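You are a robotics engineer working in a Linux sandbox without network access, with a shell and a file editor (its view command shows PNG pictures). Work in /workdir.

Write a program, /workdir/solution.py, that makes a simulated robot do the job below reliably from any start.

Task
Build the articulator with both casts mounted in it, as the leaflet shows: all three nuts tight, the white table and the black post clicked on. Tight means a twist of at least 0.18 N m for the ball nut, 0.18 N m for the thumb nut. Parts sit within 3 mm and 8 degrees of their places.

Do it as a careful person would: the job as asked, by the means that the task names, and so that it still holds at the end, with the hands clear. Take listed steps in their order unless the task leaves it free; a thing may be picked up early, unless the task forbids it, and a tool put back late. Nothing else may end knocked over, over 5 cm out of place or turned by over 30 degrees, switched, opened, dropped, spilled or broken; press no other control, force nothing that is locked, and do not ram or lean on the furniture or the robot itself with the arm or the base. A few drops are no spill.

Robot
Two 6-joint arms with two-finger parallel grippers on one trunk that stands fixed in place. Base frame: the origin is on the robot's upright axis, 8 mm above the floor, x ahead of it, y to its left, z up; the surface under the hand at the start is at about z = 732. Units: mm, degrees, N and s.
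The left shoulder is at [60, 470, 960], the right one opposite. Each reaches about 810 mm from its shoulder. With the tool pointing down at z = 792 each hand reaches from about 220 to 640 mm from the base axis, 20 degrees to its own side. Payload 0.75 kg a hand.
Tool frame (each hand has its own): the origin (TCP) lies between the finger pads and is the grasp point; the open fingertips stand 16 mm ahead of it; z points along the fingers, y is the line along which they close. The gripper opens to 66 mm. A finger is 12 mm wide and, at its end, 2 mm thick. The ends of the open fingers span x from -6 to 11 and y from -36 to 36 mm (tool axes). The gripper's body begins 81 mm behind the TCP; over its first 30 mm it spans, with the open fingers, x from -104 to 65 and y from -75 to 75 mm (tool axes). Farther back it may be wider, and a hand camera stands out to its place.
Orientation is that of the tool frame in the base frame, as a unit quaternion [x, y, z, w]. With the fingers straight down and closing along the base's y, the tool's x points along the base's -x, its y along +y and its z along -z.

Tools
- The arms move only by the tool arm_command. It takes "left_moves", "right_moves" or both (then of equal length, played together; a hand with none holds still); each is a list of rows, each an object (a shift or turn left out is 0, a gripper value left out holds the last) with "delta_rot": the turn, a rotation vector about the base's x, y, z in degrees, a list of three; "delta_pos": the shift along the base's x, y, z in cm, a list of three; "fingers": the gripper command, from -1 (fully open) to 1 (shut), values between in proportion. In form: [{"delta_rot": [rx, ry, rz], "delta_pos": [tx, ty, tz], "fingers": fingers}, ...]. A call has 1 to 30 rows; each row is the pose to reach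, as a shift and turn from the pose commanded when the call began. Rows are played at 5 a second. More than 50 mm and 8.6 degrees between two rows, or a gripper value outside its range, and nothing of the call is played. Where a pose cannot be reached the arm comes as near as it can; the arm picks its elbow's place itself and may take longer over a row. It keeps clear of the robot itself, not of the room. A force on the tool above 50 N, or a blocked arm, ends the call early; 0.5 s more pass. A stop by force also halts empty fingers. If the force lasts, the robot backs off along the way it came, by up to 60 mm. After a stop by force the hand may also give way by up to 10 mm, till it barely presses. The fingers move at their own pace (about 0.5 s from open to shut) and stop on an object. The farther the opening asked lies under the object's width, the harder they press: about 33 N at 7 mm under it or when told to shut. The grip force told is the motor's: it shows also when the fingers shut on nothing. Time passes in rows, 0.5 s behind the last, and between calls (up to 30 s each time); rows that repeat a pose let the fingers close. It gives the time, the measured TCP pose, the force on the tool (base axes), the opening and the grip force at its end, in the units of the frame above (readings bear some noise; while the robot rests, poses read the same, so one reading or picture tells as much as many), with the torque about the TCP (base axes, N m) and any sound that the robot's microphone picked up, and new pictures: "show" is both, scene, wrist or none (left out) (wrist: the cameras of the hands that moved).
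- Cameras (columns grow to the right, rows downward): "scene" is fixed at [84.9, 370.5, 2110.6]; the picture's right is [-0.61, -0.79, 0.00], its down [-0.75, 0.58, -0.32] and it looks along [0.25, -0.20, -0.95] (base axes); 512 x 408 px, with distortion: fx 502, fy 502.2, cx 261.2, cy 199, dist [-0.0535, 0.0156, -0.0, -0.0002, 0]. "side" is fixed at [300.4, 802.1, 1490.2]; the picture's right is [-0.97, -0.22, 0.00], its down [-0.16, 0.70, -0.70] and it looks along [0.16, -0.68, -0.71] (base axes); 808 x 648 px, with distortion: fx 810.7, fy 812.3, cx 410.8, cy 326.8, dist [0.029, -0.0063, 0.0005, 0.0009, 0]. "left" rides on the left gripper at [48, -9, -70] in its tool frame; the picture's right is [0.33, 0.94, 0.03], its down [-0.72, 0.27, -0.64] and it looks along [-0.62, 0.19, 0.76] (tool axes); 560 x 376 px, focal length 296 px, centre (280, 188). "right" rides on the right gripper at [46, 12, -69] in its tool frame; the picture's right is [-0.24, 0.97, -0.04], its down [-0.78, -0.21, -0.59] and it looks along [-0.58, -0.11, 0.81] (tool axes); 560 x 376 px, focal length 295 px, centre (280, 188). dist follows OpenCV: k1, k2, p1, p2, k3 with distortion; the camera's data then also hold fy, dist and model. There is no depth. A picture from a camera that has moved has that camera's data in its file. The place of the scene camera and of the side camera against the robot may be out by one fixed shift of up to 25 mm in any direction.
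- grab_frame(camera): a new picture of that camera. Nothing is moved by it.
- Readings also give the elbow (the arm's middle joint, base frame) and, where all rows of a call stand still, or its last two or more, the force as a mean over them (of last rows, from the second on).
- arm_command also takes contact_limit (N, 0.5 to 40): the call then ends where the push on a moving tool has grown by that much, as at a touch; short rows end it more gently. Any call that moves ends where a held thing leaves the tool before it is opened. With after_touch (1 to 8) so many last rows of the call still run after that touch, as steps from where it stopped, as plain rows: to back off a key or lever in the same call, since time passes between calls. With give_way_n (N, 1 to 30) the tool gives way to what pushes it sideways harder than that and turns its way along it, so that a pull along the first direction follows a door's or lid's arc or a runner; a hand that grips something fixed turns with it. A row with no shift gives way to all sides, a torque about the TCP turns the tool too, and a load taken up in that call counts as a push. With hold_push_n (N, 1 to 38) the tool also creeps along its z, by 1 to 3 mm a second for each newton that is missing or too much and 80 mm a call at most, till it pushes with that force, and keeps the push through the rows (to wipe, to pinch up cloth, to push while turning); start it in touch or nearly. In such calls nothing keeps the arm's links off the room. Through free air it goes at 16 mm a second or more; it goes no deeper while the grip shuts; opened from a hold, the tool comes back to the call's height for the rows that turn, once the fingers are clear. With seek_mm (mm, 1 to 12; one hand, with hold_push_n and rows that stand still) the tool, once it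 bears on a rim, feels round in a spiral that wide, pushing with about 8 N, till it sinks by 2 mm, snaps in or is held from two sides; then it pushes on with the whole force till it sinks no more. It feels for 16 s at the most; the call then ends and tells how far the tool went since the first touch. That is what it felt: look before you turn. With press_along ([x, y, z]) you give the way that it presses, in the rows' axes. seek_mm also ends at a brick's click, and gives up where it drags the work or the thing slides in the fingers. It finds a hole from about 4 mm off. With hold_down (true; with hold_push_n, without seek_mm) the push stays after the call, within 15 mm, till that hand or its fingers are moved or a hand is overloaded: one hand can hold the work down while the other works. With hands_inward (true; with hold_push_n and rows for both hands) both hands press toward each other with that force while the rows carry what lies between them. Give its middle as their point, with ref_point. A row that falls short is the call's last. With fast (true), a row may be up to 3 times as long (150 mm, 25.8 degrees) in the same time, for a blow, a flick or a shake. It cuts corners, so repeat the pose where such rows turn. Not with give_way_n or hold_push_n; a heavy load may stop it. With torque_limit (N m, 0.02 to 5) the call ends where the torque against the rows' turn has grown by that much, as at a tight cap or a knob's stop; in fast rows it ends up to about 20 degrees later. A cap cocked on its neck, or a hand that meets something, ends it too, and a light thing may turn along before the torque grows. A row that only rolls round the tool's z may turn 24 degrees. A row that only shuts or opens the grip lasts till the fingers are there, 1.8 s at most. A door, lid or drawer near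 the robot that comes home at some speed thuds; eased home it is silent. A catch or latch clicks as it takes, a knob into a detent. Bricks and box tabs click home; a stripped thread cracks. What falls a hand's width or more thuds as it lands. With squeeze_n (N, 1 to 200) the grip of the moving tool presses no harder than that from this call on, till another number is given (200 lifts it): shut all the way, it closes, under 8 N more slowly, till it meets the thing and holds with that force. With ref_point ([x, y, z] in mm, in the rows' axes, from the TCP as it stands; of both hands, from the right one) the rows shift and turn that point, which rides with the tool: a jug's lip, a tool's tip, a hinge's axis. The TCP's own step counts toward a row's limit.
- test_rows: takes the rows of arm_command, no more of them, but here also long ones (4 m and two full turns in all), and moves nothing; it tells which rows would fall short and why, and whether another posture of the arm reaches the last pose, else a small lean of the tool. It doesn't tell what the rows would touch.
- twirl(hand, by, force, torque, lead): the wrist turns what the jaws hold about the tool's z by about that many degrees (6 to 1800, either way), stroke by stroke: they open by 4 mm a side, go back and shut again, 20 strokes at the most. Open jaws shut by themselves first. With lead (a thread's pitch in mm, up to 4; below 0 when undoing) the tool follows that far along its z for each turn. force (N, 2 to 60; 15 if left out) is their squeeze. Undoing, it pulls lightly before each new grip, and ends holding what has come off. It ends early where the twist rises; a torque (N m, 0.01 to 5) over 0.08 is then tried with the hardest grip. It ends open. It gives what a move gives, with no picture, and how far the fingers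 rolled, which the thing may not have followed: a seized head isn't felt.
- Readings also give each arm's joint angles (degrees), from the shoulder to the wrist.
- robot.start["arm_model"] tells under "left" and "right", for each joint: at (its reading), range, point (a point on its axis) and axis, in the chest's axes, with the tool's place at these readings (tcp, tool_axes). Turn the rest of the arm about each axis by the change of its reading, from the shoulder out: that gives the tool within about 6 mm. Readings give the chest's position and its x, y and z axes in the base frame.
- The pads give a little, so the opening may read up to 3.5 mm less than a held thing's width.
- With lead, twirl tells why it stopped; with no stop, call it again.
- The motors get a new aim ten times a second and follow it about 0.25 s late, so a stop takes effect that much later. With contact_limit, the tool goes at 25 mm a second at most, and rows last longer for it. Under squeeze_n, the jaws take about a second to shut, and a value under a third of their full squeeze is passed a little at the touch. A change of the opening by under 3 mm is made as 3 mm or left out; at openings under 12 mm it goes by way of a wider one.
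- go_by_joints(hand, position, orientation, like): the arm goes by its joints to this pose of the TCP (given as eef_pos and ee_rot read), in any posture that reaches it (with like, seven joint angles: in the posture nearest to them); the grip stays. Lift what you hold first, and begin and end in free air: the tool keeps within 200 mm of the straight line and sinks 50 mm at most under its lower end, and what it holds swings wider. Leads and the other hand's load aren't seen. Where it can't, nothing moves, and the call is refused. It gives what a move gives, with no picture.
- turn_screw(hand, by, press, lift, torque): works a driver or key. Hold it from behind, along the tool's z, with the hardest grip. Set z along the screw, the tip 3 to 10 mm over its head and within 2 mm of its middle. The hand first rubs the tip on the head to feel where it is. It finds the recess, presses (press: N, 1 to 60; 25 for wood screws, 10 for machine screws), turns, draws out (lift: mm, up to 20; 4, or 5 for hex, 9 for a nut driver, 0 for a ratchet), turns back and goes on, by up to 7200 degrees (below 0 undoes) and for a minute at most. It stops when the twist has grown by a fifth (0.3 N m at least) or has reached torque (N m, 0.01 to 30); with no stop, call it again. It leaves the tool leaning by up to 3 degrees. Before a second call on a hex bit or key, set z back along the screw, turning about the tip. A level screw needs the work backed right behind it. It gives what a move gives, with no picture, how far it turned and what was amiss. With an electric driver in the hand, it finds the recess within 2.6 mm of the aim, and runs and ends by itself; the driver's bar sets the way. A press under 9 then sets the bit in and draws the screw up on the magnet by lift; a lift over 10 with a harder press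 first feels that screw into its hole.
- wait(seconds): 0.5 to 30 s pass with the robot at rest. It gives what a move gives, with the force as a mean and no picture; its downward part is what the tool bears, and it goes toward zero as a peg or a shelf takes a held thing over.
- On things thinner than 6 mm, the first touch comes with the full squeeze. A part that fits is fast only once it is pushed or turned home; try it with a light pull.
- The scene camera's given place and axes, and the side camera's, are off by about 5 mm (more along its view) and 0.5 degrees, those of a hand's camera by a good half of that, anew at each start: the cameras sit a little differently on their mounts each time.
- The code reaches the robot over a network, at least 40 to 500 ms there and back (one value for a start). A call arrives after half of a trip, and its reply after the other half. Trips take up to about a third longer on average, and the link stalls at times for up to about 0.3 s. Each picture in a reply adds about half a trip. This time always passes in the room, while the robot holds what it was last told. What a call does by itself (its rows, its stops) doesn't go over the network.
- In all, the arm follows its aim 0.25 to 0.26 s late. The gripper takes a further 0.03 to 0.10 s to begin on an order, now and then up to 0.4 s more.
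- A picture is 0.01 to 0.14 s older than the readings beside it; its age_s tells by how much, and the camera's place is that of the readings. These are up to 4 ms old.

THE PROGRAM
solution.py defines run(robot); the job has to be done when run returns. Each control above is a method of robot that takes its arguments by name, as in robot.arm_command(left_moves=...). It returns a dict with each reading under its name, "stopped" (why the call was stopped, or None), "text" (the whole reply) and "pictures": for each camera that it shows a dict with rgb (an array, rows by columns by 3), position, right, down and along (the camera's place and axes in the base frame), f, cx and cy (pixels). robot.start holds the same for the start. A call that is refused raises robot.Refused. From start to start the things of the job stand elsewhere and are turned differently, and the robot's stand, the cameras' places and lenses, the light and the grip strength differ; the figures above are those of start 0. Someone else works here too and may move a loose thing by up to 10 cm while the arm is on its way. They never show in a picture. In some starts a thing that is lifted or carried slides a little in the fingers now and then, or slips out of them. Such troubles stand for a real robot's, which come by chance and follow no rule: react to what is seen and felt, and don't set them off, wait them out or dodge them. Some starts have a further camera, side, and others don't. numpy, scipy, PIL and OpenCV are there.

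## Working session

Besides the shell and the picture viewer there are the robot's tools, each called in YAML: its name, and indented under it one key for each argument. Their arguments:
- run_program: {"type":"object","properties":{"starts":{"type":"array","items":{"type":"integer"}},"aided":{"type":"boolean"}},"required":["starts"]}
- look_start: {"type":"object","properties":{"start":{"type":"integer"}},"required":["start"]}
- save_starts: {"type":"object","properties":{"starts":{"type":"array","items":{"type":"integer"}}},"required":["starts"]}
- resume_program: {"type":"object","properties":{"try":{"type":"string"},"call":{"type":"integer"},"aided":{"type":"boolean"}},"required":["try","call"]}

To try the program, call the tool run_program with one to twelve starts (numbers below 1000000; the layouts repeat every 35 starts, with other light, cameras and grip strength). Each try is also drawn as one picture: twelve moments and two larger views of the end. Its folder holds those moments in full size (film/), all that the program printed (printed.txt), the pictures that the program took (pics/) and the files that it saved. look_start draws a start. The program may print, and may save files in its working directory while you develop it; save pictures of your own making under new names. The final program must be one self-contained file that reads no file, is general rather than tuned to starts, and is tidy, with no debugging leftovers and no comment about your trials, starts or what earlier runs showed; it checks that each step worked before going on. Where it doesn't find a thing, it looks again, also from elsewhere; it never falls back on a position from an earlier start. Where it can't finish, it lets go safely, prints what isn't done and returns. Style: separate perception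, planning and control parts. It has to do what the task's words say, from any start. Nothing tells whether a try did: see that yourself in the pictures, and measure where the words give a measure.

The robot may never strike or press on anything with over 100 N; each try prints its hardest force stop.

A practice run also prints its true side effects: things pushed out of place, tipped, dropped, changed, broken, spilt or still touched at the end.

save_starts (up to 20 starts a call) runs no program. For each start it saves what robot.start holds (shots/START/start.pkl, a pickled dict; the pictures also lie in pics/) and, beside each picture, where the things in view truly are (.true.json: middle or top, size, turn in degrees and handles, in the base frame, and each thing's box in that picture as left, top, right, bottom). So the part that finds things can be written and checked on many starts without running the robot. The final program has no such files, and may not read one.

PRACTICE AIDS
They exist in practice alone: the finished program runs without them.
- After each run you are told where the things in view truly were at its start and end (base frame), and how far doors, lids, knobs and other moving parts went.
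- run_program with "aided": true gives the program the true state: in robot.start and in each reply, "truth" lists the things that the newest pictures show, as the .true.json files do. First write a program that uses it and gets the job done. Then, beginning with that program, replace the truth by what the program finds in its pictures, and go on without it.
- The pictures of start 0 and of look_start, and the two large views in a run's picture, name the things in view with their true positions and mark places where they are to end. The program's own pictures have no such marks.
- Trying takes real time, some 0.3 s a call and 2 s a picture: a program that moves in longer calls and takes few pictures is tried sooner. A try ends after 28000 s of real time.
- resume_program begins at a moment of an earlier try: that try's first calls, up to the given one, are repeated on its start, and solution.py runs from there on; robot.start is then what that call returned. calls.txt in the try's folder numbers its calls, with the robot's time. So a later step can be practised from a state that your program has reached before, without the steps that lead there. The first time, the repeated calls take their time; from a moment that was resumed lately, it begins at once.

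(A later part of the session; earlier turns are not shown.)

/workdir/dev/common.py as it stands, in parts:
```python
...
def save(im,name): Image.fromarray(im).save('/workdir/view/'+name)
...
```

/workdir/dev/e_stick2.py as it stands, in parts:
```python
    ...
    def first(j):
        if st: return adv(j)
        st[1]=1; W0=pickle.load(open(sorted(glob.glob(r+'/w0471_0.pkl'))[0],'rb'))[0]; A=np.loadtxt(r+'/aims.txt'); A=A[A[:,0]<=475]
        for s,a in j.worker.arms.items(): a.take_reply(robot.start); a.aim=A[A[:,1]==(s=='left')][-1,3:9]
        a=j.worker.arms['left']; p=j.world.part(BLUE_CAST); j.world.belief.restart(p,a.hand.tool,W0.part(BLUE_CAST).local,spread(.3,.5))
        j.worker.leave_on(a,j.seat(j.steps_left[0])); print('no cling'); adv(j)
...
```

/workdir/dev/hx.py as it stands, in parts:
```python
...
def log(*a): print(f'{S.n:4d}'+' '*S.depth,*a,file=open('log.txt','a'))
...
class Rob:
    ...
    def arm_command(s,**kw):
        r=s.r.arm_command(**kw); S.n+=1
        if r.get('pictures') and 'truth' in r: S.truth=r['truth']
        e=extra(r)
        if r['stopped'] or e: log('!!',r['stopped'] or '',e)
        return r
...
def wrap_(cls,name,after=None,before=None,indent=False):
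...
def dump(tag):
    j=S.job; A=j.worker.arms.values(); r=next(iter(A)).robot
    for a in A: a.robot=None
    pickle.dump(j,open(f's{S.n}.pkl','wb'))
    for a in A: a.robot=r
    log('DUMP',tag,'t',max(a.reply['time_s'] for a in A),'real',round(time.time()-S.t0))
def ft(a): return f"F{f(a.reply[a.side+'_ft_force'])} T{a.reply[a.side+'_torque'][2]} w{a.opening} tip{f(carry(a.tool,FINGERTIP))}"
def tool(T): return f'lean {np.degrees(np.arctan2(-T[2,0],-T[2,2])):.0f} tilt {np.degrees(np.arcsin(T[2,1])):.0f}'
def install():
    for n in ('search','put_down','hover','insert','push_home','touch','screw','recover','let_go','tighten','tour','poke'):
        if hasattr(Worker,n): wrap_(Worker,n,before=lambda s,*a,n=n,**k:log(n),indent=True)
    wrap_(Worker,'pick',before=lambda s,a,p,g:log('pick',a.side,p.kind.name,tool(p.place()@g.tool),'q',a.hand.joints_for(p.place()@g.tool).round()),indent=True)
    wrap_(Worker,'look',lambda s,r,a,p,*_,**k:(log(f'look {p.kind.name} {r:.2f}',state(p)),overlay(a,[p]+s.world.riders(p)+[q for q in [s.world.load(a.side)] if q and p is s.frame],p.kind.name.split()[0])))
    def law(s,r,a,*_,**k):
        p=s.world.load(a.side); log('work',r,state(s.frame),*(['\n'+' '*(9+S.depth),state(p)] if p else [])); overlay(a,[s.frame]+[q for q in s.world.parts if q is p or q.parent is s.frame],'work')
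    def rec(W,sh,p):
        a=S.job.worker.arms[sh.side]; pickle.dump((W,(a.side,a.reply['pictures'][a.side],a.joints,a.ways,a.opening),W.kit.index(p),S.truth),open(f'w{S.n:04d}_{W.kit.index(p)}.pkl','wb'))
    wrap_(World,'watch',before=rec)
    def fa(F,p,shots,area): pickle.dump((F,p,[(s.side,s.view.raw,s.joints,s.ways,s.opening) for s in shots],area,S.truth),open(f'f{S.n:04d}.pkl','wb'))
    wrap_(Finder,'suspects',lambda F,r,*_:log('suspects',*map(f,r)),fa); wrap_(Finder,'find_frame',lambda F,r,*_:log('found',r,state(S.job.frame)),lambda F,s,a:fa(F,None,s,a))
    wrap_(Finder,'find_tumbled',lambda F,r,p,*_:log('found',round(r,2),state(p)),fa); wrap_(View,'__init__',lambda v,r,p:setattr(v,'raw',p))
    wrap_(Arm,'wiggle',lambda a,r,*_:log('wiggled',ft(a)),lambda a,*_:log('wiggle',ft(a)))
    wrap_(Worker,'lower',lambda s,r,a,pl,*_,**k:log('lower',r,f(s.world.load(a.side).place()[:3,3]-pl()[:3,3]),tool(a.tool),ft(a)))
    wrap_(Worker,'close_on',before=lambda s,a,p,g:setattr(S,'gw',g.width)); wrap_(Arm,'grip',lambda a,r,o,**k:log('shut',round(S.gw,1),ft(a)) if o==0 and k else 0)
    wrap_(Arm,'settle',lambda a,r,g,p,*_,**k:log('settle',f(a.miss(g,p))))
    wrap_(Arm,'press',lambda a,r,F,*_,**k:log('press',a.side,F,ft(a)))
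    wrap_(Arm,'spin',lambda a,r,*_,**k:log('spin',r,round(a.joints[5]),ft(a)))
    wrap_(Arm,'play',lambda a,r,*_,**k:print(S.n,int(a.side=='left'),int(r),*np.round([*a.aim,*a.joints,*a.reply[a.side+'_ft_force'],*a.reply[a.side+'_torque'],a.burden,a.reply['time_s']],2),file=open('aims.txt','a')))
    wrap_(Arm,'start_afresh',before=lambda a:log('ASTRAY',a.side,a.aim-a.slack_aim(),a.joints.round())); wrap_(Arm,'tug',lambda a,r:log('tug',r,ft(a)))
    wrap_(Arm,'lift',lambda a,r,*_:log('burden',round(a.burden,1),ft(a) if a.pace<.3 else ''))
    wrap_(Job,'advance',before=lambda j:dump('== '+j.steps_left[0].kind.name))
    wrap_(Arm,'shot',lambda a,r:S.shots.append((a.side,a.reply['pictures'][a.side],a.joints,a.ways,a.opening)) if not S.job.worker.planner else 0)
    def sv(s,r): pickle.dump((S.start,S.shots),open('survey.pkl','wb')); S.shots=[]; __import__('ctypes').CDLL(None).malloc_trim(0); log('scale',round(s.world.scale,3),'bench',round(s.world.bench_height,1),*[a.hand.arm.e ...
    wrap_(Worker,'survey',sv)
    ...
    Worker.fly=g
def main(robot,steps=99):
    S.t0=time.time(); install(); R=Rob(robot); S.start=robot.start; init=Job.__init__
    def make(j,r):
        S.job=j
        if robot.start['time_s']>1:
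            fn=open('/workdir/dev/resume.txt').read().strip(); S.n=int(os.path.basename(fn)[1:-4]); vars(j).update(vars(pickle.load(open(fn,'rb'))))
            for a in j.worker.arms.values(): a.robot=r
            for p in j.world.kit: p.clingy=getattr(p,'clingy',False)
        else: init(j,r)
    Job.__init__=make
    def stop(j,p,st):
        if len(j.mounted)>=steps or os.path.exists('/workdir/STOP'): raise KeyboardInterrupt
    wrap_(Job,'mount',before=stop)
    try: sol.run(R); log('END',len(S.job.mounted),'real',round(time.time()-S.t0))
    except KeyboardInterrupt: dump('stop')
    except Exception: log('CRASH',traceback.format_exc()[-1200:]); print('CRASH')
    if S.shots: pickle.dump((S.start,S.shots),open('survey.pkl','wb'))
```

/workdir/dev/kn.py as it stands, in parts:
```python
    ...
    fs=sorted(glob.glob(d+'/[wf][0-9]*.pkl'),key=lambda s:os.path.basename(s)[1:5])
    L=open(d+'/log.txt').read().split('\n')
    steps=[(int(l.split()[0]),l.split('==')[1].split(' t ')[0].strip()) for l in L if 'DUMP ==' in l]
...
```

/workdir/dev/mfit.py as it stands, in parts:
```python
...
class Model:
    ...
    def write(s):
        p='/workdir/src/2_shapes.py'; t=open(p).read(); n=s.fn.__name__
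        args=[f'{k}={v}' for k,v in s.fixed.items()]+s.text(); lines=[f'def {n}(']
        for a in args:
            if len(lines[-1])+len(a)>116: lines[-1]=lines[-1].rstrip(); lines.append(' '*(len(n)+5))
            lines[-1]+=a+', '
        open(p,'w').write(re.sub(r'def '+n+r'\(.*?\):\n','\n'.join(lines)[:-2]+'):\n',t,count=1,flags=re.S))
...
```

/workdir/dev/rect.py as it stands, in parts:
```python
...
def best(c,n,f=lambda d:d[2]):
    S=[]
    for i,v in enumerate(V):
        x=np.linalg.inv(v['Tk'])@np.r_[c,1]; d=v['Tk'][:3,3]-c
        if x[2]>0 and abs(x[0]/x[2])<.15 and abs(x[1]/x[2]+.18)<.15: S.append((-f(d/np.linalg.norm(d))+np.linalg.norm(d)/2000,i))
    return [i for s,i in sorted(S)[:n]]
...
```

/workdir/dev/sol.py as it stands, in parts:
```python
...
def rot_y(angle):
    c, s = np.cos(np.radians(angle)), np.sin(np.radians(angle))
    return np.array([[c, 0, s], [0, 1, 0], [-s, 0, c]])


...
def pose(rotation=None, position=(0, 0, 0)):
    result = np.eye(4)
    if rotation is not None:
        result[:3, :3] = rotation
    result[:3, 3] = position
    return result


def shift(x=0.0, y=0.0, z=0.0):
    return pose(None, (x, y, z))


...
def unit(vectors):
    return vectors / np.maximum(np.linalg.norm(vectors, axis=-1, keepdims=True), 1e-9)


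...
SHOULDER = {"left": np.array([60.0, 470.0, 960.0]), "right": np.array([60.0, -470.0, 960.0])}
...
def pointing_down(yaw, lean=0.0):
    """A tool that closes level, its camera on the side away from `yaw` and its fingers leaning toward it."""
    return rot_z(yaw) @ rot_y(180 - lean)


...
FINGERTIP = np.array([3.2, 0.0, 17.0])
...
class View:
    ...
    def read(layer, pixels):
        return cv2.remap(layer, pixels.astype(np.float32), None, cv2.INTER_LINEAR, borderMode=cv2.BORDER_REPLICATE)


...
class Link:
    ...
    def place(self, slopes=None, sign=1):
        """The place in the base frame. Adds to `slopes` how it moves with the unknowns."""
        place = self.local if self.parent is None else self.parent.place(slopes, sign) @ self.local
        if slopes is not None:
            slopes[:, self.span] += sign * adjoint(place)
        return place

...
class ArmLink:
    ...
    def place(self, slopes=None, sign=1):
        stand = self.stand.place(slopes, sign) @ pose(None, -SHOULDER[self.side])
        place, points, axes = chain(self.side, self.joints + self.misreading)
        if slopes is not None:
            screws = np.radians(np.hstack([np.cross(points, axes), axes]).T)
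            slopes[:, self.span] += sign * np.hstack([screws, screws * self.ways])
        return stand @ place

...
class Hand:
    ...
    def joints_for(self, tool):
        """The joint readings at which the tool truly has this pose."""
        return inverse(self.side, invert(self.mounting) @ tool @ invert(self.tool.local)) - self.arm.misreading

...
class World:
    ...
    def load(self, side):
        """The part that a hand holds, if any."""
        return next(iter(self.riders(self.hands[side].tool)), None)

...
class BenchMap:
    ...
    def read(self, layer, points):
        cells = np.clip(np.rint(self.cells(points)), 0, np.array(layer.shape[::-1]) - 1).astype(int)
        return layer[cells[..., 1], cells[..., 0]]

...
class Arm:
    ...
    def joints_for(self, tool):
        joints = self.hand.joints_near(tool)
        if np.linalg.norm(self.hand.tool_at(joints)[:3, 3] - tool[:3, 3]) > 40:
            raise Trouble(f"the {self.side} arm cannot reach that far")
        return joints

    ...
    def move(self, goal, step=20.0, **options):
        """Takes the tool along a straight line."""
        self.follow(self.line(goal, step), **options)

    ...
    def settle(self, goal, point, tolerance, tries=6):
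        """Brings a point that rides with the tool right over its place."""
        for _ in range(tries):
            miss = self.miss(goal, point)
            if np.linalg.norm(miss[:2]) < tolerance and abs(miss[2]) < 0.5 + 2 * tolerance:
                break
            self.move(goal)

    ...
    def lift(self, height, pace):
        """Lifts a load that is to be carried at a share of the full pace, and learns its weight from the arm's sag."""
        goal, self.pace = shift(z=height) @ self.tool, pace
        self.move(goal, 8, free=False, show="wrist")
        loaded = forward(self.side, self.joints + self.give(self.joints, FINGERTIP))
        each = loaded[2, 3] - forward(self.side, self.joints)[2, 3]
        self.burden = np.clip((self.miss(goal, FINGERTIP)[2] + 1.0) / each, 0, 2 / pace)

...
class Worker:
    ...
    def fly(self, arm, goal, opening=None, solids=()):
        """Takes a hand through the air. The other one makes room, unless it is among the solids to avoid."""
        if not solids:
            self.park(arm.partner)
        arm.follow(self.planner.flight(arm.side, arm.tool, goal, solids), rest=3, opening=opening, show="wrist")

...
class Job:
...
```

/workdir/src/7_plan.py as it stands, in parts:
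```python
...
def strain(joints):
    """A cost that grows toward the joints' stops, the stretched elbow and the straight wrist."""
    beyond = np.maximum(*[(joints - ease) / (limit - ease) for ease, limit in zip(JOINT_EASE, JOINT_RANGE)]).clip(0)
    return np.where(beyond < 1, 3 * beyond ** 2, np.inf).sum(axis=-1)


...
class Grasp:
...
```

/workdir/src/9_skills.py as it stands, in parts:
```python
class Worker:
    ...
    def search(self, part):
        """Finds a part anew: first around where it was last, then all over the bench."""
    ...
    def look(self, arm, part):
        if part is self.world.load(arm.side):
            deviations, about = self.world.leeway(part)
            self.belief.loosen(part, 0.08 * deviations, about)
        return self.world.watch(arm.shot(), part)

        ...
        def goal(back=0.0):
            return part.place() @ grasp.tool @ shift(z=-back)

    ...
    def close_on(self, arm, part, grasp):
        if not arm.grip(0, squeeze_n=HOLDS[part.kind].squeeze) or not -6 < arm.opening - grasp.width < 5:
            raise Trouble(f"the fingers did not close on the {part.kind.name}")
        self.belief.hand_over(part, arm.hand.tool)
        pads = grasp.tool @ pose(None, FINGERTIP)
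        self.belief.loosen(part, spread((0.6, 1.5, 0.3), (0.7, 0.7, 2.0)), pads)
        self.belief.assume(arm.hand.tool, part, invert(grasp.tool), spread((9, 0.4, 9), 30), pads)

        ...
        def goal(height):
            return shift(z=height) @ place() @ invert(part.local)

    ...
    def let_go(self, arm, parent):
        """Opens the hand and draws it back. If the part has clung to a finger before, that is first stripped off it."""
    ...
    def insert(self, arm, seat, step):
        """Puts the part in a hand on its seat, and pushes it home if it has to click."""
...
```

View /workdir/view/a.png

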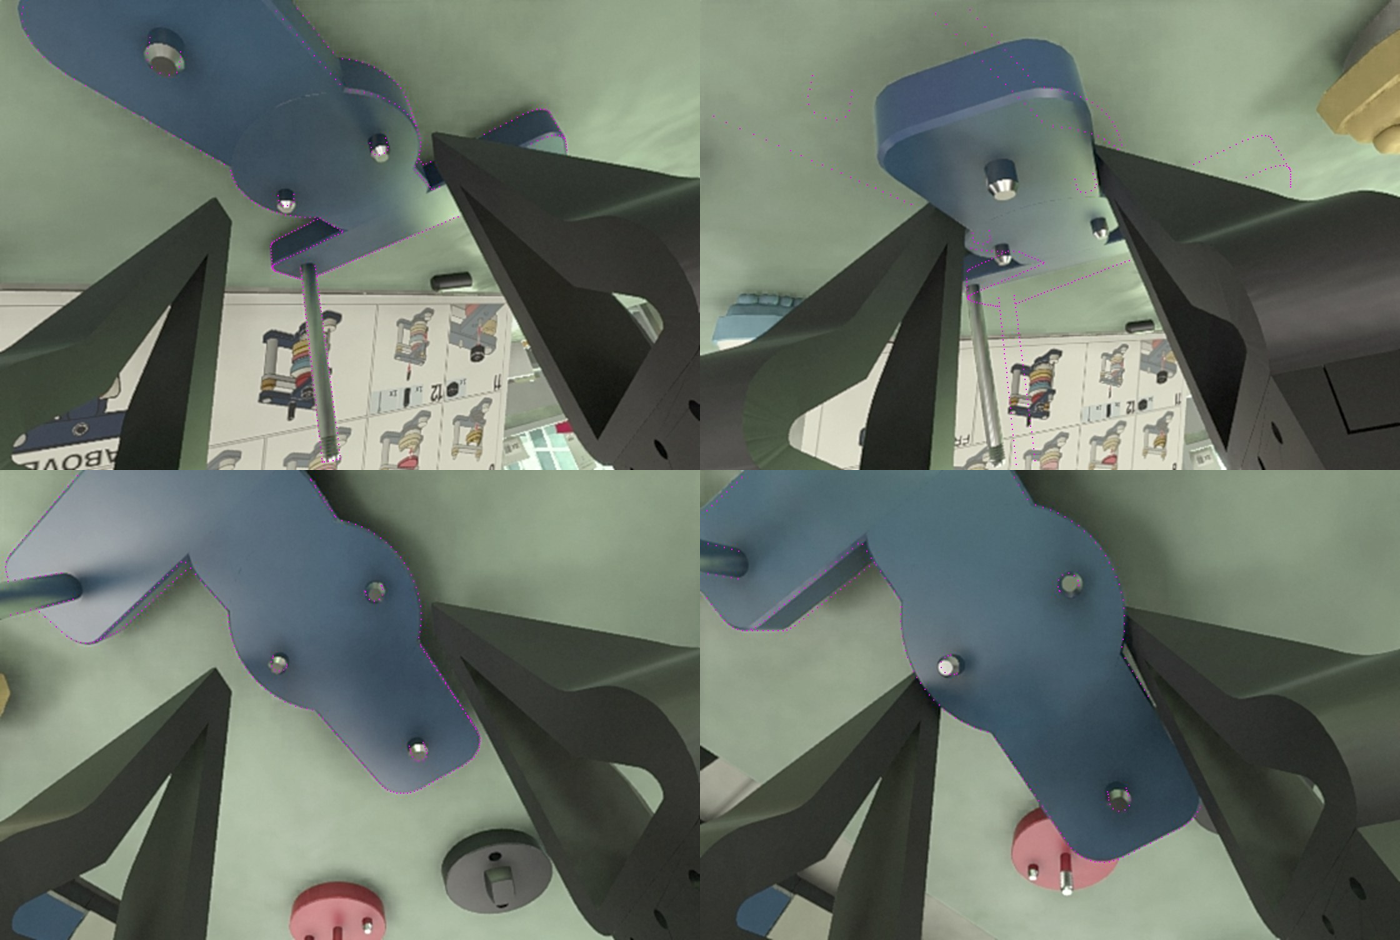

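```bash
cd /workdir && python3 - <<'E'
s=open('dev/hx.py').read()
s=s.replace("    wrap_(Job,'advance',before=","    wrap_(Job,'prepare',before=lambda j:dump('== prepare'))\n    wrap_(Job,'advance',before=")
s=s.replace("            for p in j.world.kit: p.clingy=getattr(p,'clingy',False)\n","            for p in j.world.kit: p.clingy=getattr(p,'clingy',False)\n            if first: first(j)\n")
s=s.replace("def main(robot,steps=99):","def main(robot,steps=99,first=None):")
open('dev/hx.py','w').write(s)
E
cat > solution.py <<'E'
import sys; sys.path.insert(0,'/workdir/dev')
import hx
def run(robot):
    def stop(j): raise KeyboardInterrupt
    hx.Job.place_frame=stop
    hx.main(robot, steps=3)
E
cat dev/tp.py | cut -c1-240; W=190 ./lg 054_start196 80 115 "settle"
```

```text
from tf import *
def desc(leg,p):
    T=p.place()@leg.grasp.tool; tl=np.degrees(np.arcsin(T[2,1])); ln=np.degrees(np.arctan2(-T[2,0],-T[2,2]))
    return f"{leg.side[0]}{ln:.0f}"+(f"t{tl:.0f}" if abs(tl)>1 else '')+(f"({leg.cost:.0f})" if leg.cost>6 else '')
for i in map(int,sys.argv[1:]):
    W,B=fake(i); P=Planner(W,B); F=W.part(FRAME); t=time.time(); site=P.site(); t1=time.time()-t; o=[]; im=mapim(W,B)
    def bring(p,seat,sides=SHOULDER,step=None):
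        s=[]
        for k in range(4):
            leg,c=P.next_leg(p,seat,sides,step)
            if not leg.side: s.append('FAIL'); break
            s.append(desc(leg,p)+(f'd{np.linalg.norm(P.drag(leg.side,p.place())[:3,3]):.0f}/{np.linalg.norm(P.drag(leg.side,p.place(),p.place()@leg.grasp.tool)[:3,3]):.0f}' if p is F else '')); p.local=invert(W.bench.place())@leg.place@leg.
            if leg.place is seat: break
        p.local=invert(W.bench.place())@seat; o.append(p.kind.name.split()[-1][:3].replace('cas',p.kind.name[:3]).replace('pla',p.kind.name[:3])+':'+'>'.join(s).replace('-0','0'))
    if site is not None: bring(F,site)
    for p,leg in P.clearings(): o.append('CLEAR '+p.kind.name+':'+desc(leg,p)); p.local=invert(W.bench.place())@leg.place@leg.twin
    for st in STEPS:
        p=nearest([p for p in W.parts if p.kind is st.kind and p.parent is W.bench],P.seat(st,F.place()))
        bring(p,P.seat(st,F.place()),P.screwing_sides(st,F.place(),P.layout()) if st.fastening=='screw' else SHOULDER,st); W.belief.hand_over(p,F)
    print(i,f'{t1:.0f}s {time.time()-t-t1:.0f}s',F.place()[:2,3].round(),round(heading(F.place()[:3,0])),*o,flush=True); np.save(f'/tmp/im{i}',im)
 80 look column 0.31 bel (347.8 -127.1 910.5) y135 t1.8 | d (-1.8 0.1 -0.5) y-117 t2
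 80 look frame 0.34 bel (400.5 -67.9 780.6) y-180 t0 | d (-1.5 -1.1 0.4) y180 t0
 81 look column 0.33 bel (347.3 -127.2 879.3) y135 t1.2 | d (-2.3 0.2 -1.3) y-117 t1
 81 look frame 0.26 bel (400.5 -68 780.6) y-180 t0 | d (-1.5 -1 0.4) y180 t0
 89 look column 0.35 bel (347.4 -125.4 855.3) y135 t0.4 | d (-2.4 -0.6 -1.3) y-116 t0
 90 lower True (0.7 -1.6 1.4) lean -30 tilt -1 F(-0.7 2.4 6.9) T-0.13 w17.2 tip(348.2 -128.6 793.7)
 90 let_go
 93 look frame 0.66 bel (400.4 -68.1 780.7) y-179 t0 | d (-2.4 -0.9 0.3) y-179 t0
 93 look column 0.26 bel (348.2 -124.8 779.4) y135 t0.3 | d (-2.2 -1.2 0.6) y-115 t0 inframe (52.9 54.2 16) loc (52.8 54.4 15.3)
 93 DUMP == cross bar t 304.1 real 339
 93 pick left cross bar lean 0 tilt -30 q [ -32. 66. 41. 14. 45. -115.]
 94 look cross bar 0.49 bel (663.4 152.1 751.7) y76 t0.7 | d (-0.4 -2.1 -0.7) y76 t0
 95 look cross bar 0.46 bel (663.4 152 751.7) y76 t0.9 | d (-0.4 -2 -0.7) y76 t0
 100 shut 21.4 F(21.7 -13.4 0.9) T0.09 w21.8 tip(661.5 133.1 747.7)
 101 burden 1.9 
 101 look cross bar 0.31 bel (660.6 153.6 775.5) y77 t1.5 | d (-0.6 -1.6 -0.5) y77 t2
 101 insert
 101 hover
 102 look cross bar 0.32 bel (399.9 -125.9 874.3) y0 t0.3 | d (-1.9 -2.1 -0.3) y0 t2
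 102 look frame 0.57 bel (400.3 -68 780.6) y-179 t0 | d (-2.3 -1 0.4) y-179 t0
 103 look cross bar 0.32 bel (400 -122.6 843.7) y1 t0.6 | d (-2 -1.4 -0.7) y1 t2
 103 look frame 0.26 bel (400.2 -68.2 780.5) y-179 t0 | d (-2.2 -0.8 0.5) y-179 t0
 111 look cross bar 0.32 bel (401.3 -125.7 827.6) y1 t0.4 | d (-2.3 -1.3 -0.6) y1 t1
 112 lower True (0 -3 1.5) lean 0 tilt -31 F(7.5 -10.2 6.9) T01 w21.8 tip(382 -129.8 813.8)
 112 let_go
 115 look frame 0.49 bel (400 -68.4 780.5) y-179 t0 | d (-2 -1.6 0.5) y-179 t0
 115 look cross bar 0.25 bel (401 -124.6 817.1) y1 t1 | d (-2 -1.4 -0.1) y1 t0 inframe (0 54.1 80.9) loc (-0.2 54.3 80.7)
 115 DUMP == ball nut t 347.4 real 382
 115 DUMP stop t 347.4 real 382
```

run_program:
  starts: [197]
  aided: true

```text
start 197: the program ran to its end; ended at 132 s after 27 calls; force stops 0; side effects: none; picture: runs/055_start197/film.png
truly, at the start (base frame, mm): articulator frame middle [494.0, -5.0, 786.0], turned -20.0 degrees; column middle [321.0, 428.0, 769.0], turned 7.0 degrees; column middle [282.0, 193.0, 779.0], turned 114.0 degrees; cross bar middle [549.0, 277.0, 757.0], turned -83.0 degrees; black mounting plate middle [454.0, -206.0, 744.0], turned -104.0 degrees; yellow mounted cast middle [308.0, 0.0, 755.0], turned -61.0 degrees; wax bite middle [395.0, -370.0, 757.0], turned 82.0 degrees; blue mounted cast middle [589.0, -142.0, 757.0], turned -166.0 degrees; red mounting plate middle [366.0, -199.0, 750.0], turned -94.0 degrees; upper arm middle [441.0, 287.0, 762.0], turned -89.0 degrees; incisal pin middle [319.0, 212.0, 801.0], turned -79.0 degrees; ball nut middle [274.0, 424.0, 749.0], turned -118.0 degrees; ball nut middle [400.0, 147.0, 749.0], turned -52.0 degrees; pin table middle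 [381.0, 446.0, 743.0], turned 14.0 degrees; thumb nut middle [494.0, 170.0, 743.0], turned 64.0 degrees; prop post middle [579.0, 168.0, 743.0], turned -61.0 degrees
truly, at the end (base frame, mm): articulator frame middle [494.0, -5.0, 786.0], turned -20.0 degrees; column middle [321.0, 428.0, 769.0], turned 7.0 degrees; column middle [282.0, 193.0, 779.0], turned 114.0 degrees; cross bar middle [549.0, 277.0, 757.0], turned -83.0 degrees; black mounting plate middle [454.0, -206.0, 744.0], turned -104.0 degrees; yellow mounted cast middle [308.0, 0.0, 755.0], turned -61.0 degrees; wax bite middle [395.0, -370.0, 757.0], turned 82.0 degrees; blue mounted cast middle [589.0, -142.0, 757.0], turned -166.0 degrees; red mounting plate middle [366.0, -199.0, 750.0], turned -94.0 degrees; upper arm middle [441.0, 287.0, 762.0], turned -89.0 degrees; incisal pin middle [319.0, 212.0, 801.0], turned -79.0 degrees; ball nut middle [274.0, 424.0, 749.0], turned -118.0 degrees; ball nut middle [400.0, 147.0, 749.0], turned -52.0 degrees; pin table middle [381.0, 446.0, 743.0], turned 14.0 degrees; thumb nut middle [494.0, 170.0, 743.0], turned 64.0 degrees; prop post middle [579.0, 168.0, 743.0], turned -61.0 degrees
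```

```bash
cd /workdir && echo /workdir/runs/055_start197/s27.pkl > dev/resume.txt && cat > dev/ex1.py <<'E'
import hx
from hx import *
def mk(w,side,width,y,yaw,lean,tips=3.0):
    F=w.frame; sc=w.world.scale; best=None
    for flip in (0,180):
        for ln in (lean,-lean):
            R=pointing_down(yaw+flip)@rot_y(-ln)
            if R[1,2]<-1e-6: continue   # fingers point toward the bar: the body leans away from the rods
            t=tips+5*abs(R[2,0]); depth=max(0,min(6,(13.3-t)/2))
            tip=sc*np.array([0,y,t])-depth*R[:,2]*(1,1,0)/R[2,2]
            g=Grasp(pose(R,tip-R@FINGERTIP),sc*width,0); c=strain(w.world.hands[side].joints_for(F.place()@g.tool))+(ln<0)
            if best is None or c<best[0]: best=c,g
    return best[1]
def take(w,arm,g):
    F=w.frame; goal=lambda b=0:F.place()@g.tool@shift(z=-b)
    log('take',tool(goal()),arm.hand.joints_for(goal()).round())
    w.fly(arm,goal(55),g.opening); w.look(arm,F); arm.move(goal(18),12,show='wrist'); w.look(arm,F)
    arm.settle(goal(18),FINGERTIP,1,3); arm.move(goal(),5); arm.settle(goal(),FINGERTIP,.8,3); w.close_on(arm,F,g); w.look(arm,F)
def drag(w,arm,n,each=25):
    way=unit((SHOULDER[arm.side]-w.frame.place()[:3,3])*(1,1,0)); T=shift(z=3)@arm.tool
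    for k in range(1,n+1):
        arm.move(shift(*way*each*k)@T,5,free=False,show='wrist'); log('drag',k,ft(arm)); w.look(arm,w.frame)
def updown(w,arm):
    T=arm.tool; arm.lift(30,.27); w.look(arm,w.frame)
    for d in (15,-15,15,-15):
        arm.move(shift(d,d,8)@arm.tool,8,free=False,show='wrist'); log(ft(arm)); w.look(arm,w.frame)
    arm.move(T,5,free=False); log('down',ft(arm))
def rel(w,arm):
    w.let_go(arm,w.world.bench); w.search(w.frame)
E
cat > solution.py <<'E'
import sys; sys.path.insert(0,'/workdir/dev')
from ex1 import *
def first(j):
    w=j.worker; arm=w.arms['right']
    take(w,arm,mk(w,'right',59.8,0,90,22)); drag(w,arm,5); rel(w,arm)
    take(w,arm,mk(w,'right',59.8,0,90,8)); updown(w,arm); rel(w,arm)
    take(w,arm,mk(w,'right',41.8,30,90,15)); updown(w,arm); rel(w,arm)
    raise KeyboardInterrupt
def run(robot):
    hx.main(robot, first=first)
E
```

```text
(no output)
```

resume_program:
  try: "055_start197"
  call: 27
  aided: true

```text
start 197: the program ran to its end; ended at 219 s after 33 calls; force stops 0; side effects: arti frame is still touched; picture: runs/056_start197/film.png
truly, at the start (base frame, mm): articulator frame middle [494.0, -5.0, 786.0], turned -20.0 degrees; column middle [321.0, 428.0, 769.0], turned 7.0 degrees; column middle [282.0, 193.0, 779.0], turned 114.0 degrees; cross bar middle [549.0, 277.0, 757.0], turned -83.0 degrees; black mounting plate middle [454.0, -206.0, 744.0], turned -104.0 degrees; yellow mounted cast middle [308.0, 0.0, 755.0], turned -61.0 degrees; wax bite middle [395.0, -370.0, 757.0], turned 82.0 degrees; blue mounted cast middle [589.0, -142.0, 757.0], turned -166.0 degrees; red mounting plate middle [366.0, -199.0, 750.0], turned -94.0 degrees; upper arm middle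 [441.0, 287.0, 762.0], turned -89.0 degrees; incisal pin middle [319.0, 212.0, 801.0], turned -79.0 degrees; ball nut middle [274.0, 424.0, 749.0], turned -118.0 degrees; ball nut middle [400.0, 147.0, 749.0], turned -52.0 degrees; pin table middle [381.0, 446.0, 743.0], turned 14.0 degrees; thumb nut middle [494.0, 170.0, 743.0], turned 64.0 degrees; prop post middle [579.0, 168.0, 743.0], turned -61.0 degrees
truly, at the end (base frame, mm): articulator frame middle [415.0, -84.0, 786.0], turned -23.0 degrees; column middle [321.0, 428.0, 769.0], turned 7.0 degrees; column middle [282.0, 193.0, 779.0], turned 114.0 degrees; cross bar middle [549.0, 277.0, 757.0], turned -83.0 degrees; black mounting plate middle [454.0, -206.0, 744.0], turned -104.0 degrees; yellow mounted cast middle [308.0, 0.0, 755.0], turned -61.0 degrees; wax bite middle [395.0, -370.0, 757.0], turned 82.0 degrees; blue mounted cast middle [589.0, -142.0, 757.0], turned -166.0 degrees; red mounting plate middle [366.0, -199.0, 750.0], turned -94.0 degrees; upper arm middle [441.0, 287.0, 762.0], turned -89.0 degrees; incisal pin middle [319.0, 212.0, 801.0], turned -79.0 degrees; ball nut middle [274.0, 424.0, 749.0], turned -118.0 degrees; ball nut middle [400.0, 147.0, 749.0], turned -52.0 degrees; pin table middle [381.0, 446.0, 743.0], turned 14.0 degrees; thumb nut middle [494.0, 170.0, 743.0], turned 64.0 degrees; prop post middle [579.0, 168.0, 743.0], turned -61.0 degrees
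CRASH
```

```bash
cd /workdir && W=150 ./lg start197 0 999 settle
```

```text
 27 take lean 22 tilt 0 [ 44. 61. 50. 14. 50. -36.]
 29 look frame 0.18 bel (496.7 -4.5 785.2) y-20 t0 | d (-2.7 -0.5 0.8) y-20 t0
 30 look frame 0.14 bel (496.6 -4.5 785.5) y-20 t0 | d (-2.6 -0.5 0.5) y-20 t0
 37 shut 59.9 F(-8.4 -8.7 7.1) T0.06 w57.7 tip(498.2 -0.9 741.4)
 38 look frame 0.12 bel (496.6 -4.5 785.8) y-20 t0.1 | d (-2.6 -0.5 0.2) y-20 t0
 39 drag 1 F(16 14.8 -2.8) T0.09 w57.7 tip(482.3 -19 741.8)
 39 look frame 0.13 bel (481.5 -20.2 786.9) y-20 t0.1 | d (-1.5 0.2 -0.9) y-20 t0
 40 drag 2 F(13.5 12.3 -2.4) T02 w57.7 tip(465.7 -36.6 741.4)
 40 look frame 0.13 bel (466 -34.6 786.9) y-20 t0.2 | d (-1 0.6 -0.9) y-21 t0
 41 drag 3 F(10.2 10.3 -3.3) T-0.12 w57.7 tip(447.1 -55.7 741)
 41 look frame 0.13 bel (448.3 -51.4 786.9) y-21 t0.4 | d (-1.3 1.4 -0.9) y-22 t0
 42 drag 4 F(11.5 11.5 -3.3) T03 w57.7 tip(431.4 -73.3 740.7)
 42 look frame 0.13 bel (433.6 -66.6 786.8) y-23 t0.4 | d (-1.6 0.6 -0.8) y-23 t0
 43 drag 5 F(6.7 5 -0.1) T-0.38 w43.7 tip(414 -97.3 740)
 43 look frame 04 bel (417.3 -90.5 786) y-24 t0.9 | d (3.7 14.5 0) y-24 t0
 43 let_go
 47 shut 59.9 F(5.5 5.2 -5.3) T08 w0 tip(409.8 -117.3 792.3)
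 48 search
 52 found 1.5270704465640679 bel (423.1 -76.5 785.5) y-24 t0 | d (-2.1 0.5 0.5) y-24 t0
 52 take lean 8 tilt 0 [ 46. 47. 76. 5. 50. -25.]
 53 look frame 0.18 bel (423.2 -76.3 785.5) y-24 t0 | d (-2.2 0.3 0.5) y-24 t0
 54 look frame 0.11 bel (423.3 -76.3 785.7) y-24 t0 | d (-2.3 0.3 0.3) y-24 t0
 56 shut 59.9 F(-8.3 -9.1 4.8) T0.14 w57.7 tip(424.1 -74.5 739.8)
 57 look frame 0.12 bel (423.1 -76 786.1) y-24 t0.3 | d (-2.1 0 -0.1) y-24 t0
 58 burden 7.4 F(0.5 0 -14) T02 w57.7 tip(420.6 -78.9 755.2)
 58 look frame 0.13 bel (420.4 -79.4 801.6) y-24 t1.6 | d (-2.4 0.4 -0.6) y-24 t1
 59 F(-10.6 -11.5 -4.6) T03 w57.7 tip(438.2 -62.9 766.3)
 59 look frame 0.14 bel (437.7 -63.7 812.7) y-24 t1.1 | d (-1.7 -0.3 -0.7) y-24 t1
 60 !! stopped in row 6 (right hand): the arm was blocked; the commanded pose is now the measured one 
 60 CRASH Traceback (most recent call last):
 File "/workdir/dev/hx.py", line 122, in main
 try: sol.run(R); log('END',len(S.job.mounted),'real',round(time.time()-S.t0))
 ~~~~~~~^^^
 File "/workdir/dev/sol.py", line 2835, in run
 job = Job(robot)
 File "/workdir/dev/hx.py", line 116, in make
 if first: first(j)
 ~~~~~^^^
 File "solution.py", line 6, in first
 take(w,arm,mk(w,'right',59.8,0,90,8)); updown(w,arm); rel(w,arm)
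 ~~~~~~^^^^^^^
 File "/workdir/dev/ex1.py", line 26, in updown
 arm.move(shift(d,d,8)@arm.tool,8,free=False,show='wrist'); log(ft(arm)); w.look(arm,w.frame)
 ~~~~~~~~^^^^^^^^^^^^^^^^^^^^^^^^^^^^^^^^^^^^^^^^^^^^^^^^^
 File "/workdir/dev/sol.py", line 2129, in move
 self.follow(self.line(goal, step), **options)
 ~~~~~~~~~~~^^^^^^^^^^^^^^^^^^^^^^^^^^^^^^^^^^
 File "/workdir/dev/sol.py", line 2091, in follow
 raise Trouble(f"the {self.side} arm was stopped: {self.reply['stopped']}")
sol.Trouble: the right arm was stopped: stopped in row 6 (right hand): the arm was blocked; the commanded pose is now the measured one
```

```bash
cd /workdir && ls runs/053_start196/pics | grep png | tail -22 | tr '\n' ' '; tail -32 runs/053_start196/calls.txt | tr '\n' ';'; grep -h "pick .* cross bar" runs/04[0-9]_*/log.txt runs/050_*/log.txt /dev/null -H -A9 | grep -E "pick|shut|TROUBLE|ASTRAY" | sed 's/  */ /g; s/runs\///; s/\/log.txt//' | awk '/pick/{printf "\n%s %s %s %s %s %s %s %s %s %s", $1,$4,$7,$8,$9,$10,$13,$14,$15,$16; next} /shut/{match($0,/w[0-9.]+/); printf " %s", substr($0,RSTART,RLENGTH); next} {printf " %s",$3}' | awk '$6>12||$6<-12||/TROUBLE|ASTRAY/'
```

```text
124_left.png 127_left.png 128_left.png 129_left.png 131_left.png 132_left.png 133_left.png 134_left.png 140_left.png 141_left.png 142_left.png 144_right.png 147_left.png 148_left.png 149_left.png 150_left.png 152_left.png 153_left.png 154_left.png 155_left.png 156_left.png 162_left.png 100 320.1 s arm_command;101 323.7 s arm_command;102 329.4 s arm_command;103 335.6 s arm_command;104 338.1 s arm_command;105 342.0 s arm_command;106 345.9 s arm_command;107 355.7 s arm_command;108 356.8 s arm_command;109 357.9 s arm_command;110 358.9 s arm_command;111 361.0 s arm_command;112 364.1 s arm_command;113 366.9 s arm_command;114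 370.1 s arm_command;115 375.2 s arm_command;116 380.1 s arm_command;117 383.6 s arm_command;118 386.6 s arm_command;119 390.6 s arm_command;120 401.9 s arm_command;121 405.9 s arm_command;122 409.9 s arm_command;123 414.0 s arm_command;124 417.8 s arm_command;125 421.6 s arm_command;126 431.4 s arm_command;127 432.4 s arm_command;128 433.6 s arm_command;129 434.8 s arm_command;130 436.9 s arm_command;131 442.4 s arm_command;
040_start126: left lean 48 tilt 18 67. 49. -58. 46. w21.9 TROUBLE
040_start126: left lean 0 tilt 18 61. 36. 10. 67. TROUBLE
040_start126: left lean -8 tilt -18 -28. 59. 40. 1. TROUBLE
041_start126: left lean 24 tilt 22 64. 46. -22. 44. w20.3
049_start165: right lean 38 tilt -14 67. 39. -7. 32. ASTRAY w0.0 TROUBLE
049_start165: right lean 38 tilt -14 67. 39. -7. 32. TROUBLE
050_start176: left lean 15 tilt 18 66. 38. -16. 57. w21.0
```

```bash
cd /workdir && python3 - <<'E'
import json,glob
for f in sorted(glob.glob('runs/053_start196/pics/*.json'))[-44:]:
    d=json.load(open(f)); print(f.split('/')[-1][:-5],[round(x) for x in d['position']],end='; ')
E
W=150 ./lg 049_start165 0 999 | grep -A14 "pick right cross" | head -40
```

```text
044_right [457, 18, 886]; 045_right [456, 23, 846]; 052_right [419, -49, 853]; 054_right [426, -39, 863]; 055_right [426, -39, 838]; 063_right [424, -46, 882]; 064_right [286, -8, 922]; 066_right [284, -6, 885]; 072_right [283, -10, 893]; 074_right [398, -174, 1001]; 075_right [400, -175, 974]; 081_right [400, -174, 955]; 085_right [401, -175, 936]; 088_left [456, 253, 895]; 089_left [459, 267, 858]; 093_left [458, 273, 870]; 095_left [278, -55, 982]; 097_left [277, -56, 950]; 105_left [278, -56, 934]; 110_left [266, -39, 905]; 112_left [593, 96, 880]; 114_left [612, 92, 850]; 124_left [594, 98, 893]; 127_left [588,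 218, 868]; 128_left [538, 258, 975]; 129_left [582, 164, 1013]; 131_left [447, 94, 923]; 132_left [483, 53, 924]; 133_left [511, 257, 1077]; 134_left [481, 52, 921]; 140_left [456, 49, 977]; 141_left [497, 177, 1027]; 142_left [509, 297, 1080]; 144_right [481, -110, 998]; 147_left [504, 214, 1018]; 148_left [487, 126, 924]; 149_left [518, 330, 1078]; 150_left [540, 272, 1020]; 152_left [474, 88, 926]; 153_left [539, 274, 1021]; 154_left [485, 51, 928]; 155_left [515, 258, 1078]; 156_left [483, 52, 922]; 162_left [455, 51, 973];  93 pick right cross bar lean 38 tilt -14 q [44. 67. 39. -7. 32. -9.]
 95 look cross bar 0.31 bel (602 30.3 767) y53 t0.1 | d (3 9.7 0) y53 t0
 96 look cross bar 0.31 bel (601.8 30.2 767.1) y53 t0.3 | d (3.2 9.8 -0.1) y53 t0
 96 settle (-0.7 -0.1 -1.1)
 98 ASTRAY right [-0.2 -1.7 2.6 -0. -1.5 0.1] [44. 67. 37. -8. 34. -9.]
 99 !! stopped in row 2 (right hand): the force on the tool changed by as much as was asked; the commanded pose now lies on the row's line, as far alo
 102 settle (1 0.6 7.4)
 103 shut 21 F(2 2.2 2.4) T01 w0 tip(593.8 16.9 773.8)
 103 TROUBLE the fingers did not close on the cross bar
 103 recover
 108 DUMP == cross bar t 309.5 real 584
 108 pick right cross bar lean 38 tilt -14 q [44. 67. 39. -7. 32. -9.]
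 109 look cross bar -0.23 bel (601.8 30.2 767.1) y53 t0.3 | d (21.2 0.8 -0.1) y74 t0
 109 search
 114 suspects (608.8 -13.8 24) (635.8 67.2 24) (503.8 -19.8 110)
 120 found 0.7 bel (620.4 21.7 766.6) y73 t0.3 | d (2.6 9.3 0.4) y74 t0
 120 TROUBLE the cross bar has been moved
 120 recover
 125 DUMP == cross bar t 383.3 real 638
 125 search
 132 suspects (612.4 -16.4 14) (639.4 64.6 6) (450.4 88.6 36)
 137 found 1.19 bel (619.9 21.2 766.8) y73 t0.9 | d (3.1 9.8 0.2) y74 t0
 137 pick right cross bar lean 45 tilt -11 q [ 34. 68. 41. 40. 32. -69.]
 138 look cross bar 0.27 bel (619.8 21.1 766.9) y73 t0.9 | d (3.2 9.9 0.1) y74 t0
 139 look cross bar 0.23 bel (619.7 21 767.1) y73 t0.6 | d (3.3 10 -0.1) y74 t0
 139 settle (1 -0.7 -1.3)
 143 settle (-4 -2.6 -7.2)
 144 shut 21 F(-8.3 -5.3 4.2) T-0.14 w19.9 tip(608.2 -7.6 759)
 145 burden 1.7 
 145 look cross bar 04 bel (612.8 19.5 789.2) y73 t0.6 | d (4.2 10.5 2.8) y73 t11
 145 insert
 145 hover
 147 look cross bar 01 bel (419.9 -176.8 886.8) y30 t1.1 | d (7.1 7.8 2.2) y30 t11
 147 look frame 0.28 bel (388.6 -127.2 794) y-150 t0 | d (4.4 3.2 1) y-146 t0
 148 look cross bar 02 bel (416.6 -175.5 857.8) y30 t0.7 | d (7.4 8.5 2.2) y30 t11
 148 look frame 0.11 bel (389 -129.9 794.1) y-148 t0 | d (4 5.9 0.9) y-146 t0
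 150 ASTRAY right [-0.1 2. 0.1 -1.7 -0.7 1.5] [ 48. 11. 133. -106. 18. 113.]
```

```bash
cd /workdir && python3 -c "
from PIL import Image
ims=[Image.open(f'runs/053_start196/pics/{n}_left.png').convert('RGB').resize((700,470)) for n in (112,114,124,127)]
m=Image.new('RGB',(1400,940))
for i,im in enumerate(ims): m.paste(im,(700*(i%2),470*(i//2)))
m.save('view/a.png')"; sed -n 84,104p runs/053_start196/calls.txt | tr '\n' ';'; python3 -c "
import json;print(json.load(open('runs/053_start196/pics/114_left.json')))"
```

```text
84 281.2 s arm_command;85 283.7 s arm_command;86 291.9 s arm_command;87 293.9 s arm_command;88 296.0 s arm_command;89 298.1 s arm_command;90 299.4 s arm_command;91 300.7 s arm_command;92 302.0 s arm_command;93 303.5 s arm_command;94 304.6 s arm_command;95 305.9 s arm_command;96 307.0 s arm_command;97 308.5 s arm_command;98 310.6 s arm_command;99 318.6 s arm_command;100 320.1 s arm_command;101 323.7 s arm_command;102 329.4 s arm_command;103 335.6 s arm_command;104 338.1 s arm_command;{'position': [612.4, 91.5, 850.3], 'right': [-0.8719, -0.0059, -0.4896], 'down': [-0.2166, 0.9014, 0.3749], 'along': [0.4392, 0.433, -0.7872], 'f': 282.1, 'cx': 280.0, 'cy': 188.0, 'age_s': 0.046}
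```

View /workdir/view/a.png

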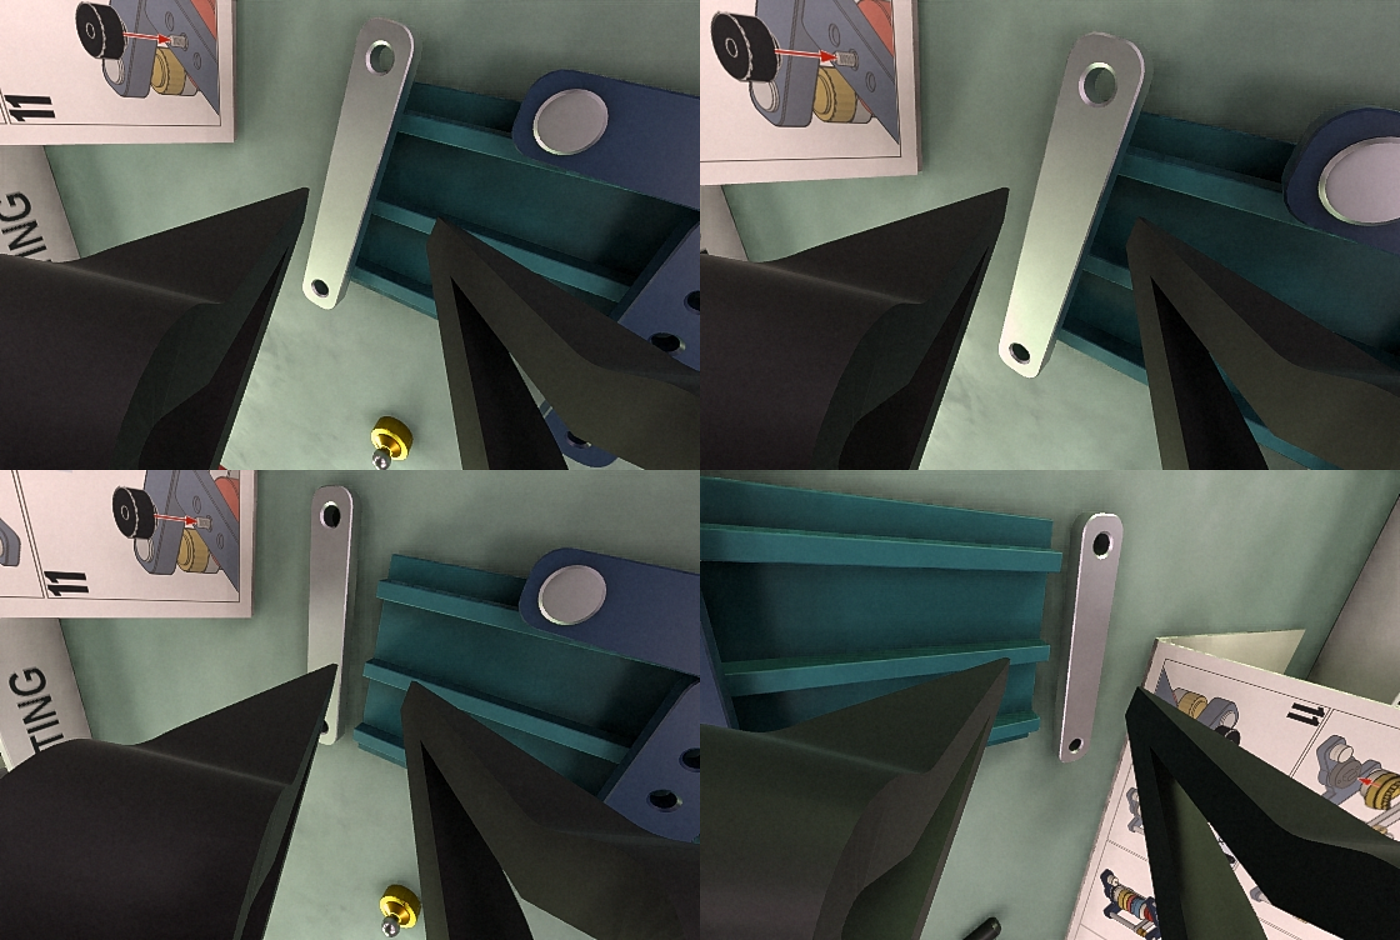

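```bash
cd /workdir && grep -n -i "rack" src/*.py | cut -c1-200; grep -n "def rack_shape" -A8 src/2_shapes.py; cat > solution.py <<'E'
def run(robot):
    r=robot.start
    print({k:r[k] for k in r if k.startswith('left')})
    r=robot.arm_command(left_moves=[{}],show='wrist')
    from PIL import Image
    Image.fromarray(r['pictures']['left']['rgb']).resize((1120,752),Image.BICUBIC).save('/workdir/view/a.png')
E
```

```text
src/6_find.py:4:RACK_HEIGHT = 15.5
src/6_find.py:5:RACKED = {WAX: (2.0, 0.5), CROSS_BAR: (1.0, 0.5), ARM: (3.0, 3.0)}  # with the doubt of their height and tilt on a rack
src/6_find.py:129:                                            RACK_HEIGHT if kind in RACKED else None)[:4 if batch is shots else 1]
src/6_find.py:131:        self.choose(part, product(places, [RACKED.get(kind, (0, 0))]), shots)
src/6_find.py:254:        for height in (None, RACK_HEIGHT) if part.kind in RACKED else (None,):
src/6_find.py:272:        racks = np.uint8(finder.tint_map(shots, ("teal",), self.spots + 10 * UP) > 0.02)
src/6_find.py:274:        perched = [part for part in self.world.parts if part.kind in RACKED]
src/6_find.py:277:        racks = cv2.morphologyEx(racks & ~cv2.dilate(standing, disc(3)), cv2.MORPH_OPEN, disc(1))
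src/6_find.py:278:        racks = cv2.morphologyEx(racks | covered, cv2.MORPH_CLOSE, disc(3))
src/6_find.py:279:        known = cv2.dilate(standing | racks, disc(4))
src/6_find.py:282:        self.bare = cv2.morphologyEx(bare | cv2.dilate(standing, disc(2)), cv2.MORPH_CLOSE, disc(4)) & ~racks
src/6_find.py:283:        self.ground = cv2.erode(cv2.morphologyEx(self.bare | racks, cv2.MORPH_CLOSE, disc(20)), disc(2))
src/6_find.py:284:        tall = (1 - cv2.morphologyEx(self.bare | racks, cv2.MORPH_CLOSE, disc(6))) * (self.spots[..., 0] > 520)
src/6_find.py:290:        self.heights = np.maximum(np.float32(racks * (RACK_HEIGHT - 9.0 * grooves)), tall)
```

resume_program:
  try: "053_start196"
  call: 92

```text
start 196: the program ran to its end; ended at 303 s after 1 calls; force stops 0; side effects: none; picture: runs/057_start196/film.png
truly, at the start (base frame, mm): articulator frame middle [439.0, -8.0, 781.0], turned 174.0 degrees; column middle [440.0, 351.0, 764.0], turned 107.0 degrees; column middle [328.0, -32.0, 764.0], turned -35.0 degrees; cross bar middle [663.0, 150.0, 751.0], turned 76.0 degrees; black mounting plate middle [457.0, -418.0, 739.0], turned -35.0 degrees; yellow mounted cast middle [498.0, -241.0, 750.0], turned 18.0 degrees; wax bite middle [372.0, -299.0, 752.0], turned 170.0 degrees; blue mounted cast middle [557.0, -143.0, 753.0], turned -148.0 degrees; red mounting plate middle [628.0, -294.0, 745.0], turned -27.0 degrees; upper arm middle [546.0, 175.0, 756.0], turned 170.0 degrees; incisal pin middle [415.0, 109.0, 796.0], turned -95.0 degrees; ball nut middle [358.0, 320.0, 744.0], turned 169.0 degrees; ball nut middle [635.0, 313.0, 744.0], turned 99.0 degrees; pin table middle [492.0, 320.0, 738.0], turned -17.0 degrees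; thumb nut middle [412.0, 271.0, 748.0], turned -116.0 degrees; prop post middle [618.0, -66.0, 738.0], turned 22.0 degrees
truly, at the end (base frame, mm): articulator frame middle [399.0, -68.0, 781.0], turned 166.0 degrees; column middle [334.0, -111.0, 780.0], turned -38.0 degrees; column middle [437.0, -136.0, 780.0], turned 38.0 degrees; cross bar middle [663.0, 150.0, 751.0], turned 76.0 degrees; black mounting plate middle [457.0, -418.0, 739.0], turned -35.0 degrees; yellow mounted cast middle [498.0, -241.0, 750.0], turned 18.0 degrees; wax bite middle [372.0, -299.0, 752.0], turned 170.0 degrees; blue mounted cast middle [557.0, -143.0, 753.0], turned -148.0 degrees; red mounting plate middle [628.0, -294.0, 745.0], turned -27.0 degrees; upper arm middle [546.0, 175.0, 756.0], turned 170.0 degrees; incisal pin middle [415.0, 109.0, 796.0], turned -95.0 degrees; ball nut middle [358.0, 320.0, 744.0], turned 169.0 degrees; ball nut middle [635.0, 313.0, 744.0], turned 99.0 degrees; pin table middle [492.0, 320.0, 738.0], turned -17.0 degrees; thumb nut middle [412.0, 271.0, 748.0], turned -116.0 degrees; prop post middle [618.0, -66.0, 738.0], turned 22.0 degrees
{'left_eef_pos': [653.3, 133.9, 764.9], 'left_ee_rot': [-0.588, 0.764, -0.21, 0.161], 'left_ft_force': [18.6, -11.8, -4.6], 'left_mean force': [19.0, -11.87, -4.61], 'left_torque': [0.1, 0.29, 0.06], 'left_gripper_width': 36.0, 'left_grip_force': 0.1, 'left_joint angles': [32.0, 65.9, 0.0, 41.9, -12.5, 43.3, 113.9], 'left_elbow': [312.9, 312.1, 1027.9], "left joints allow a turn about the tool's z of": [290.0, -60.0]}
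```

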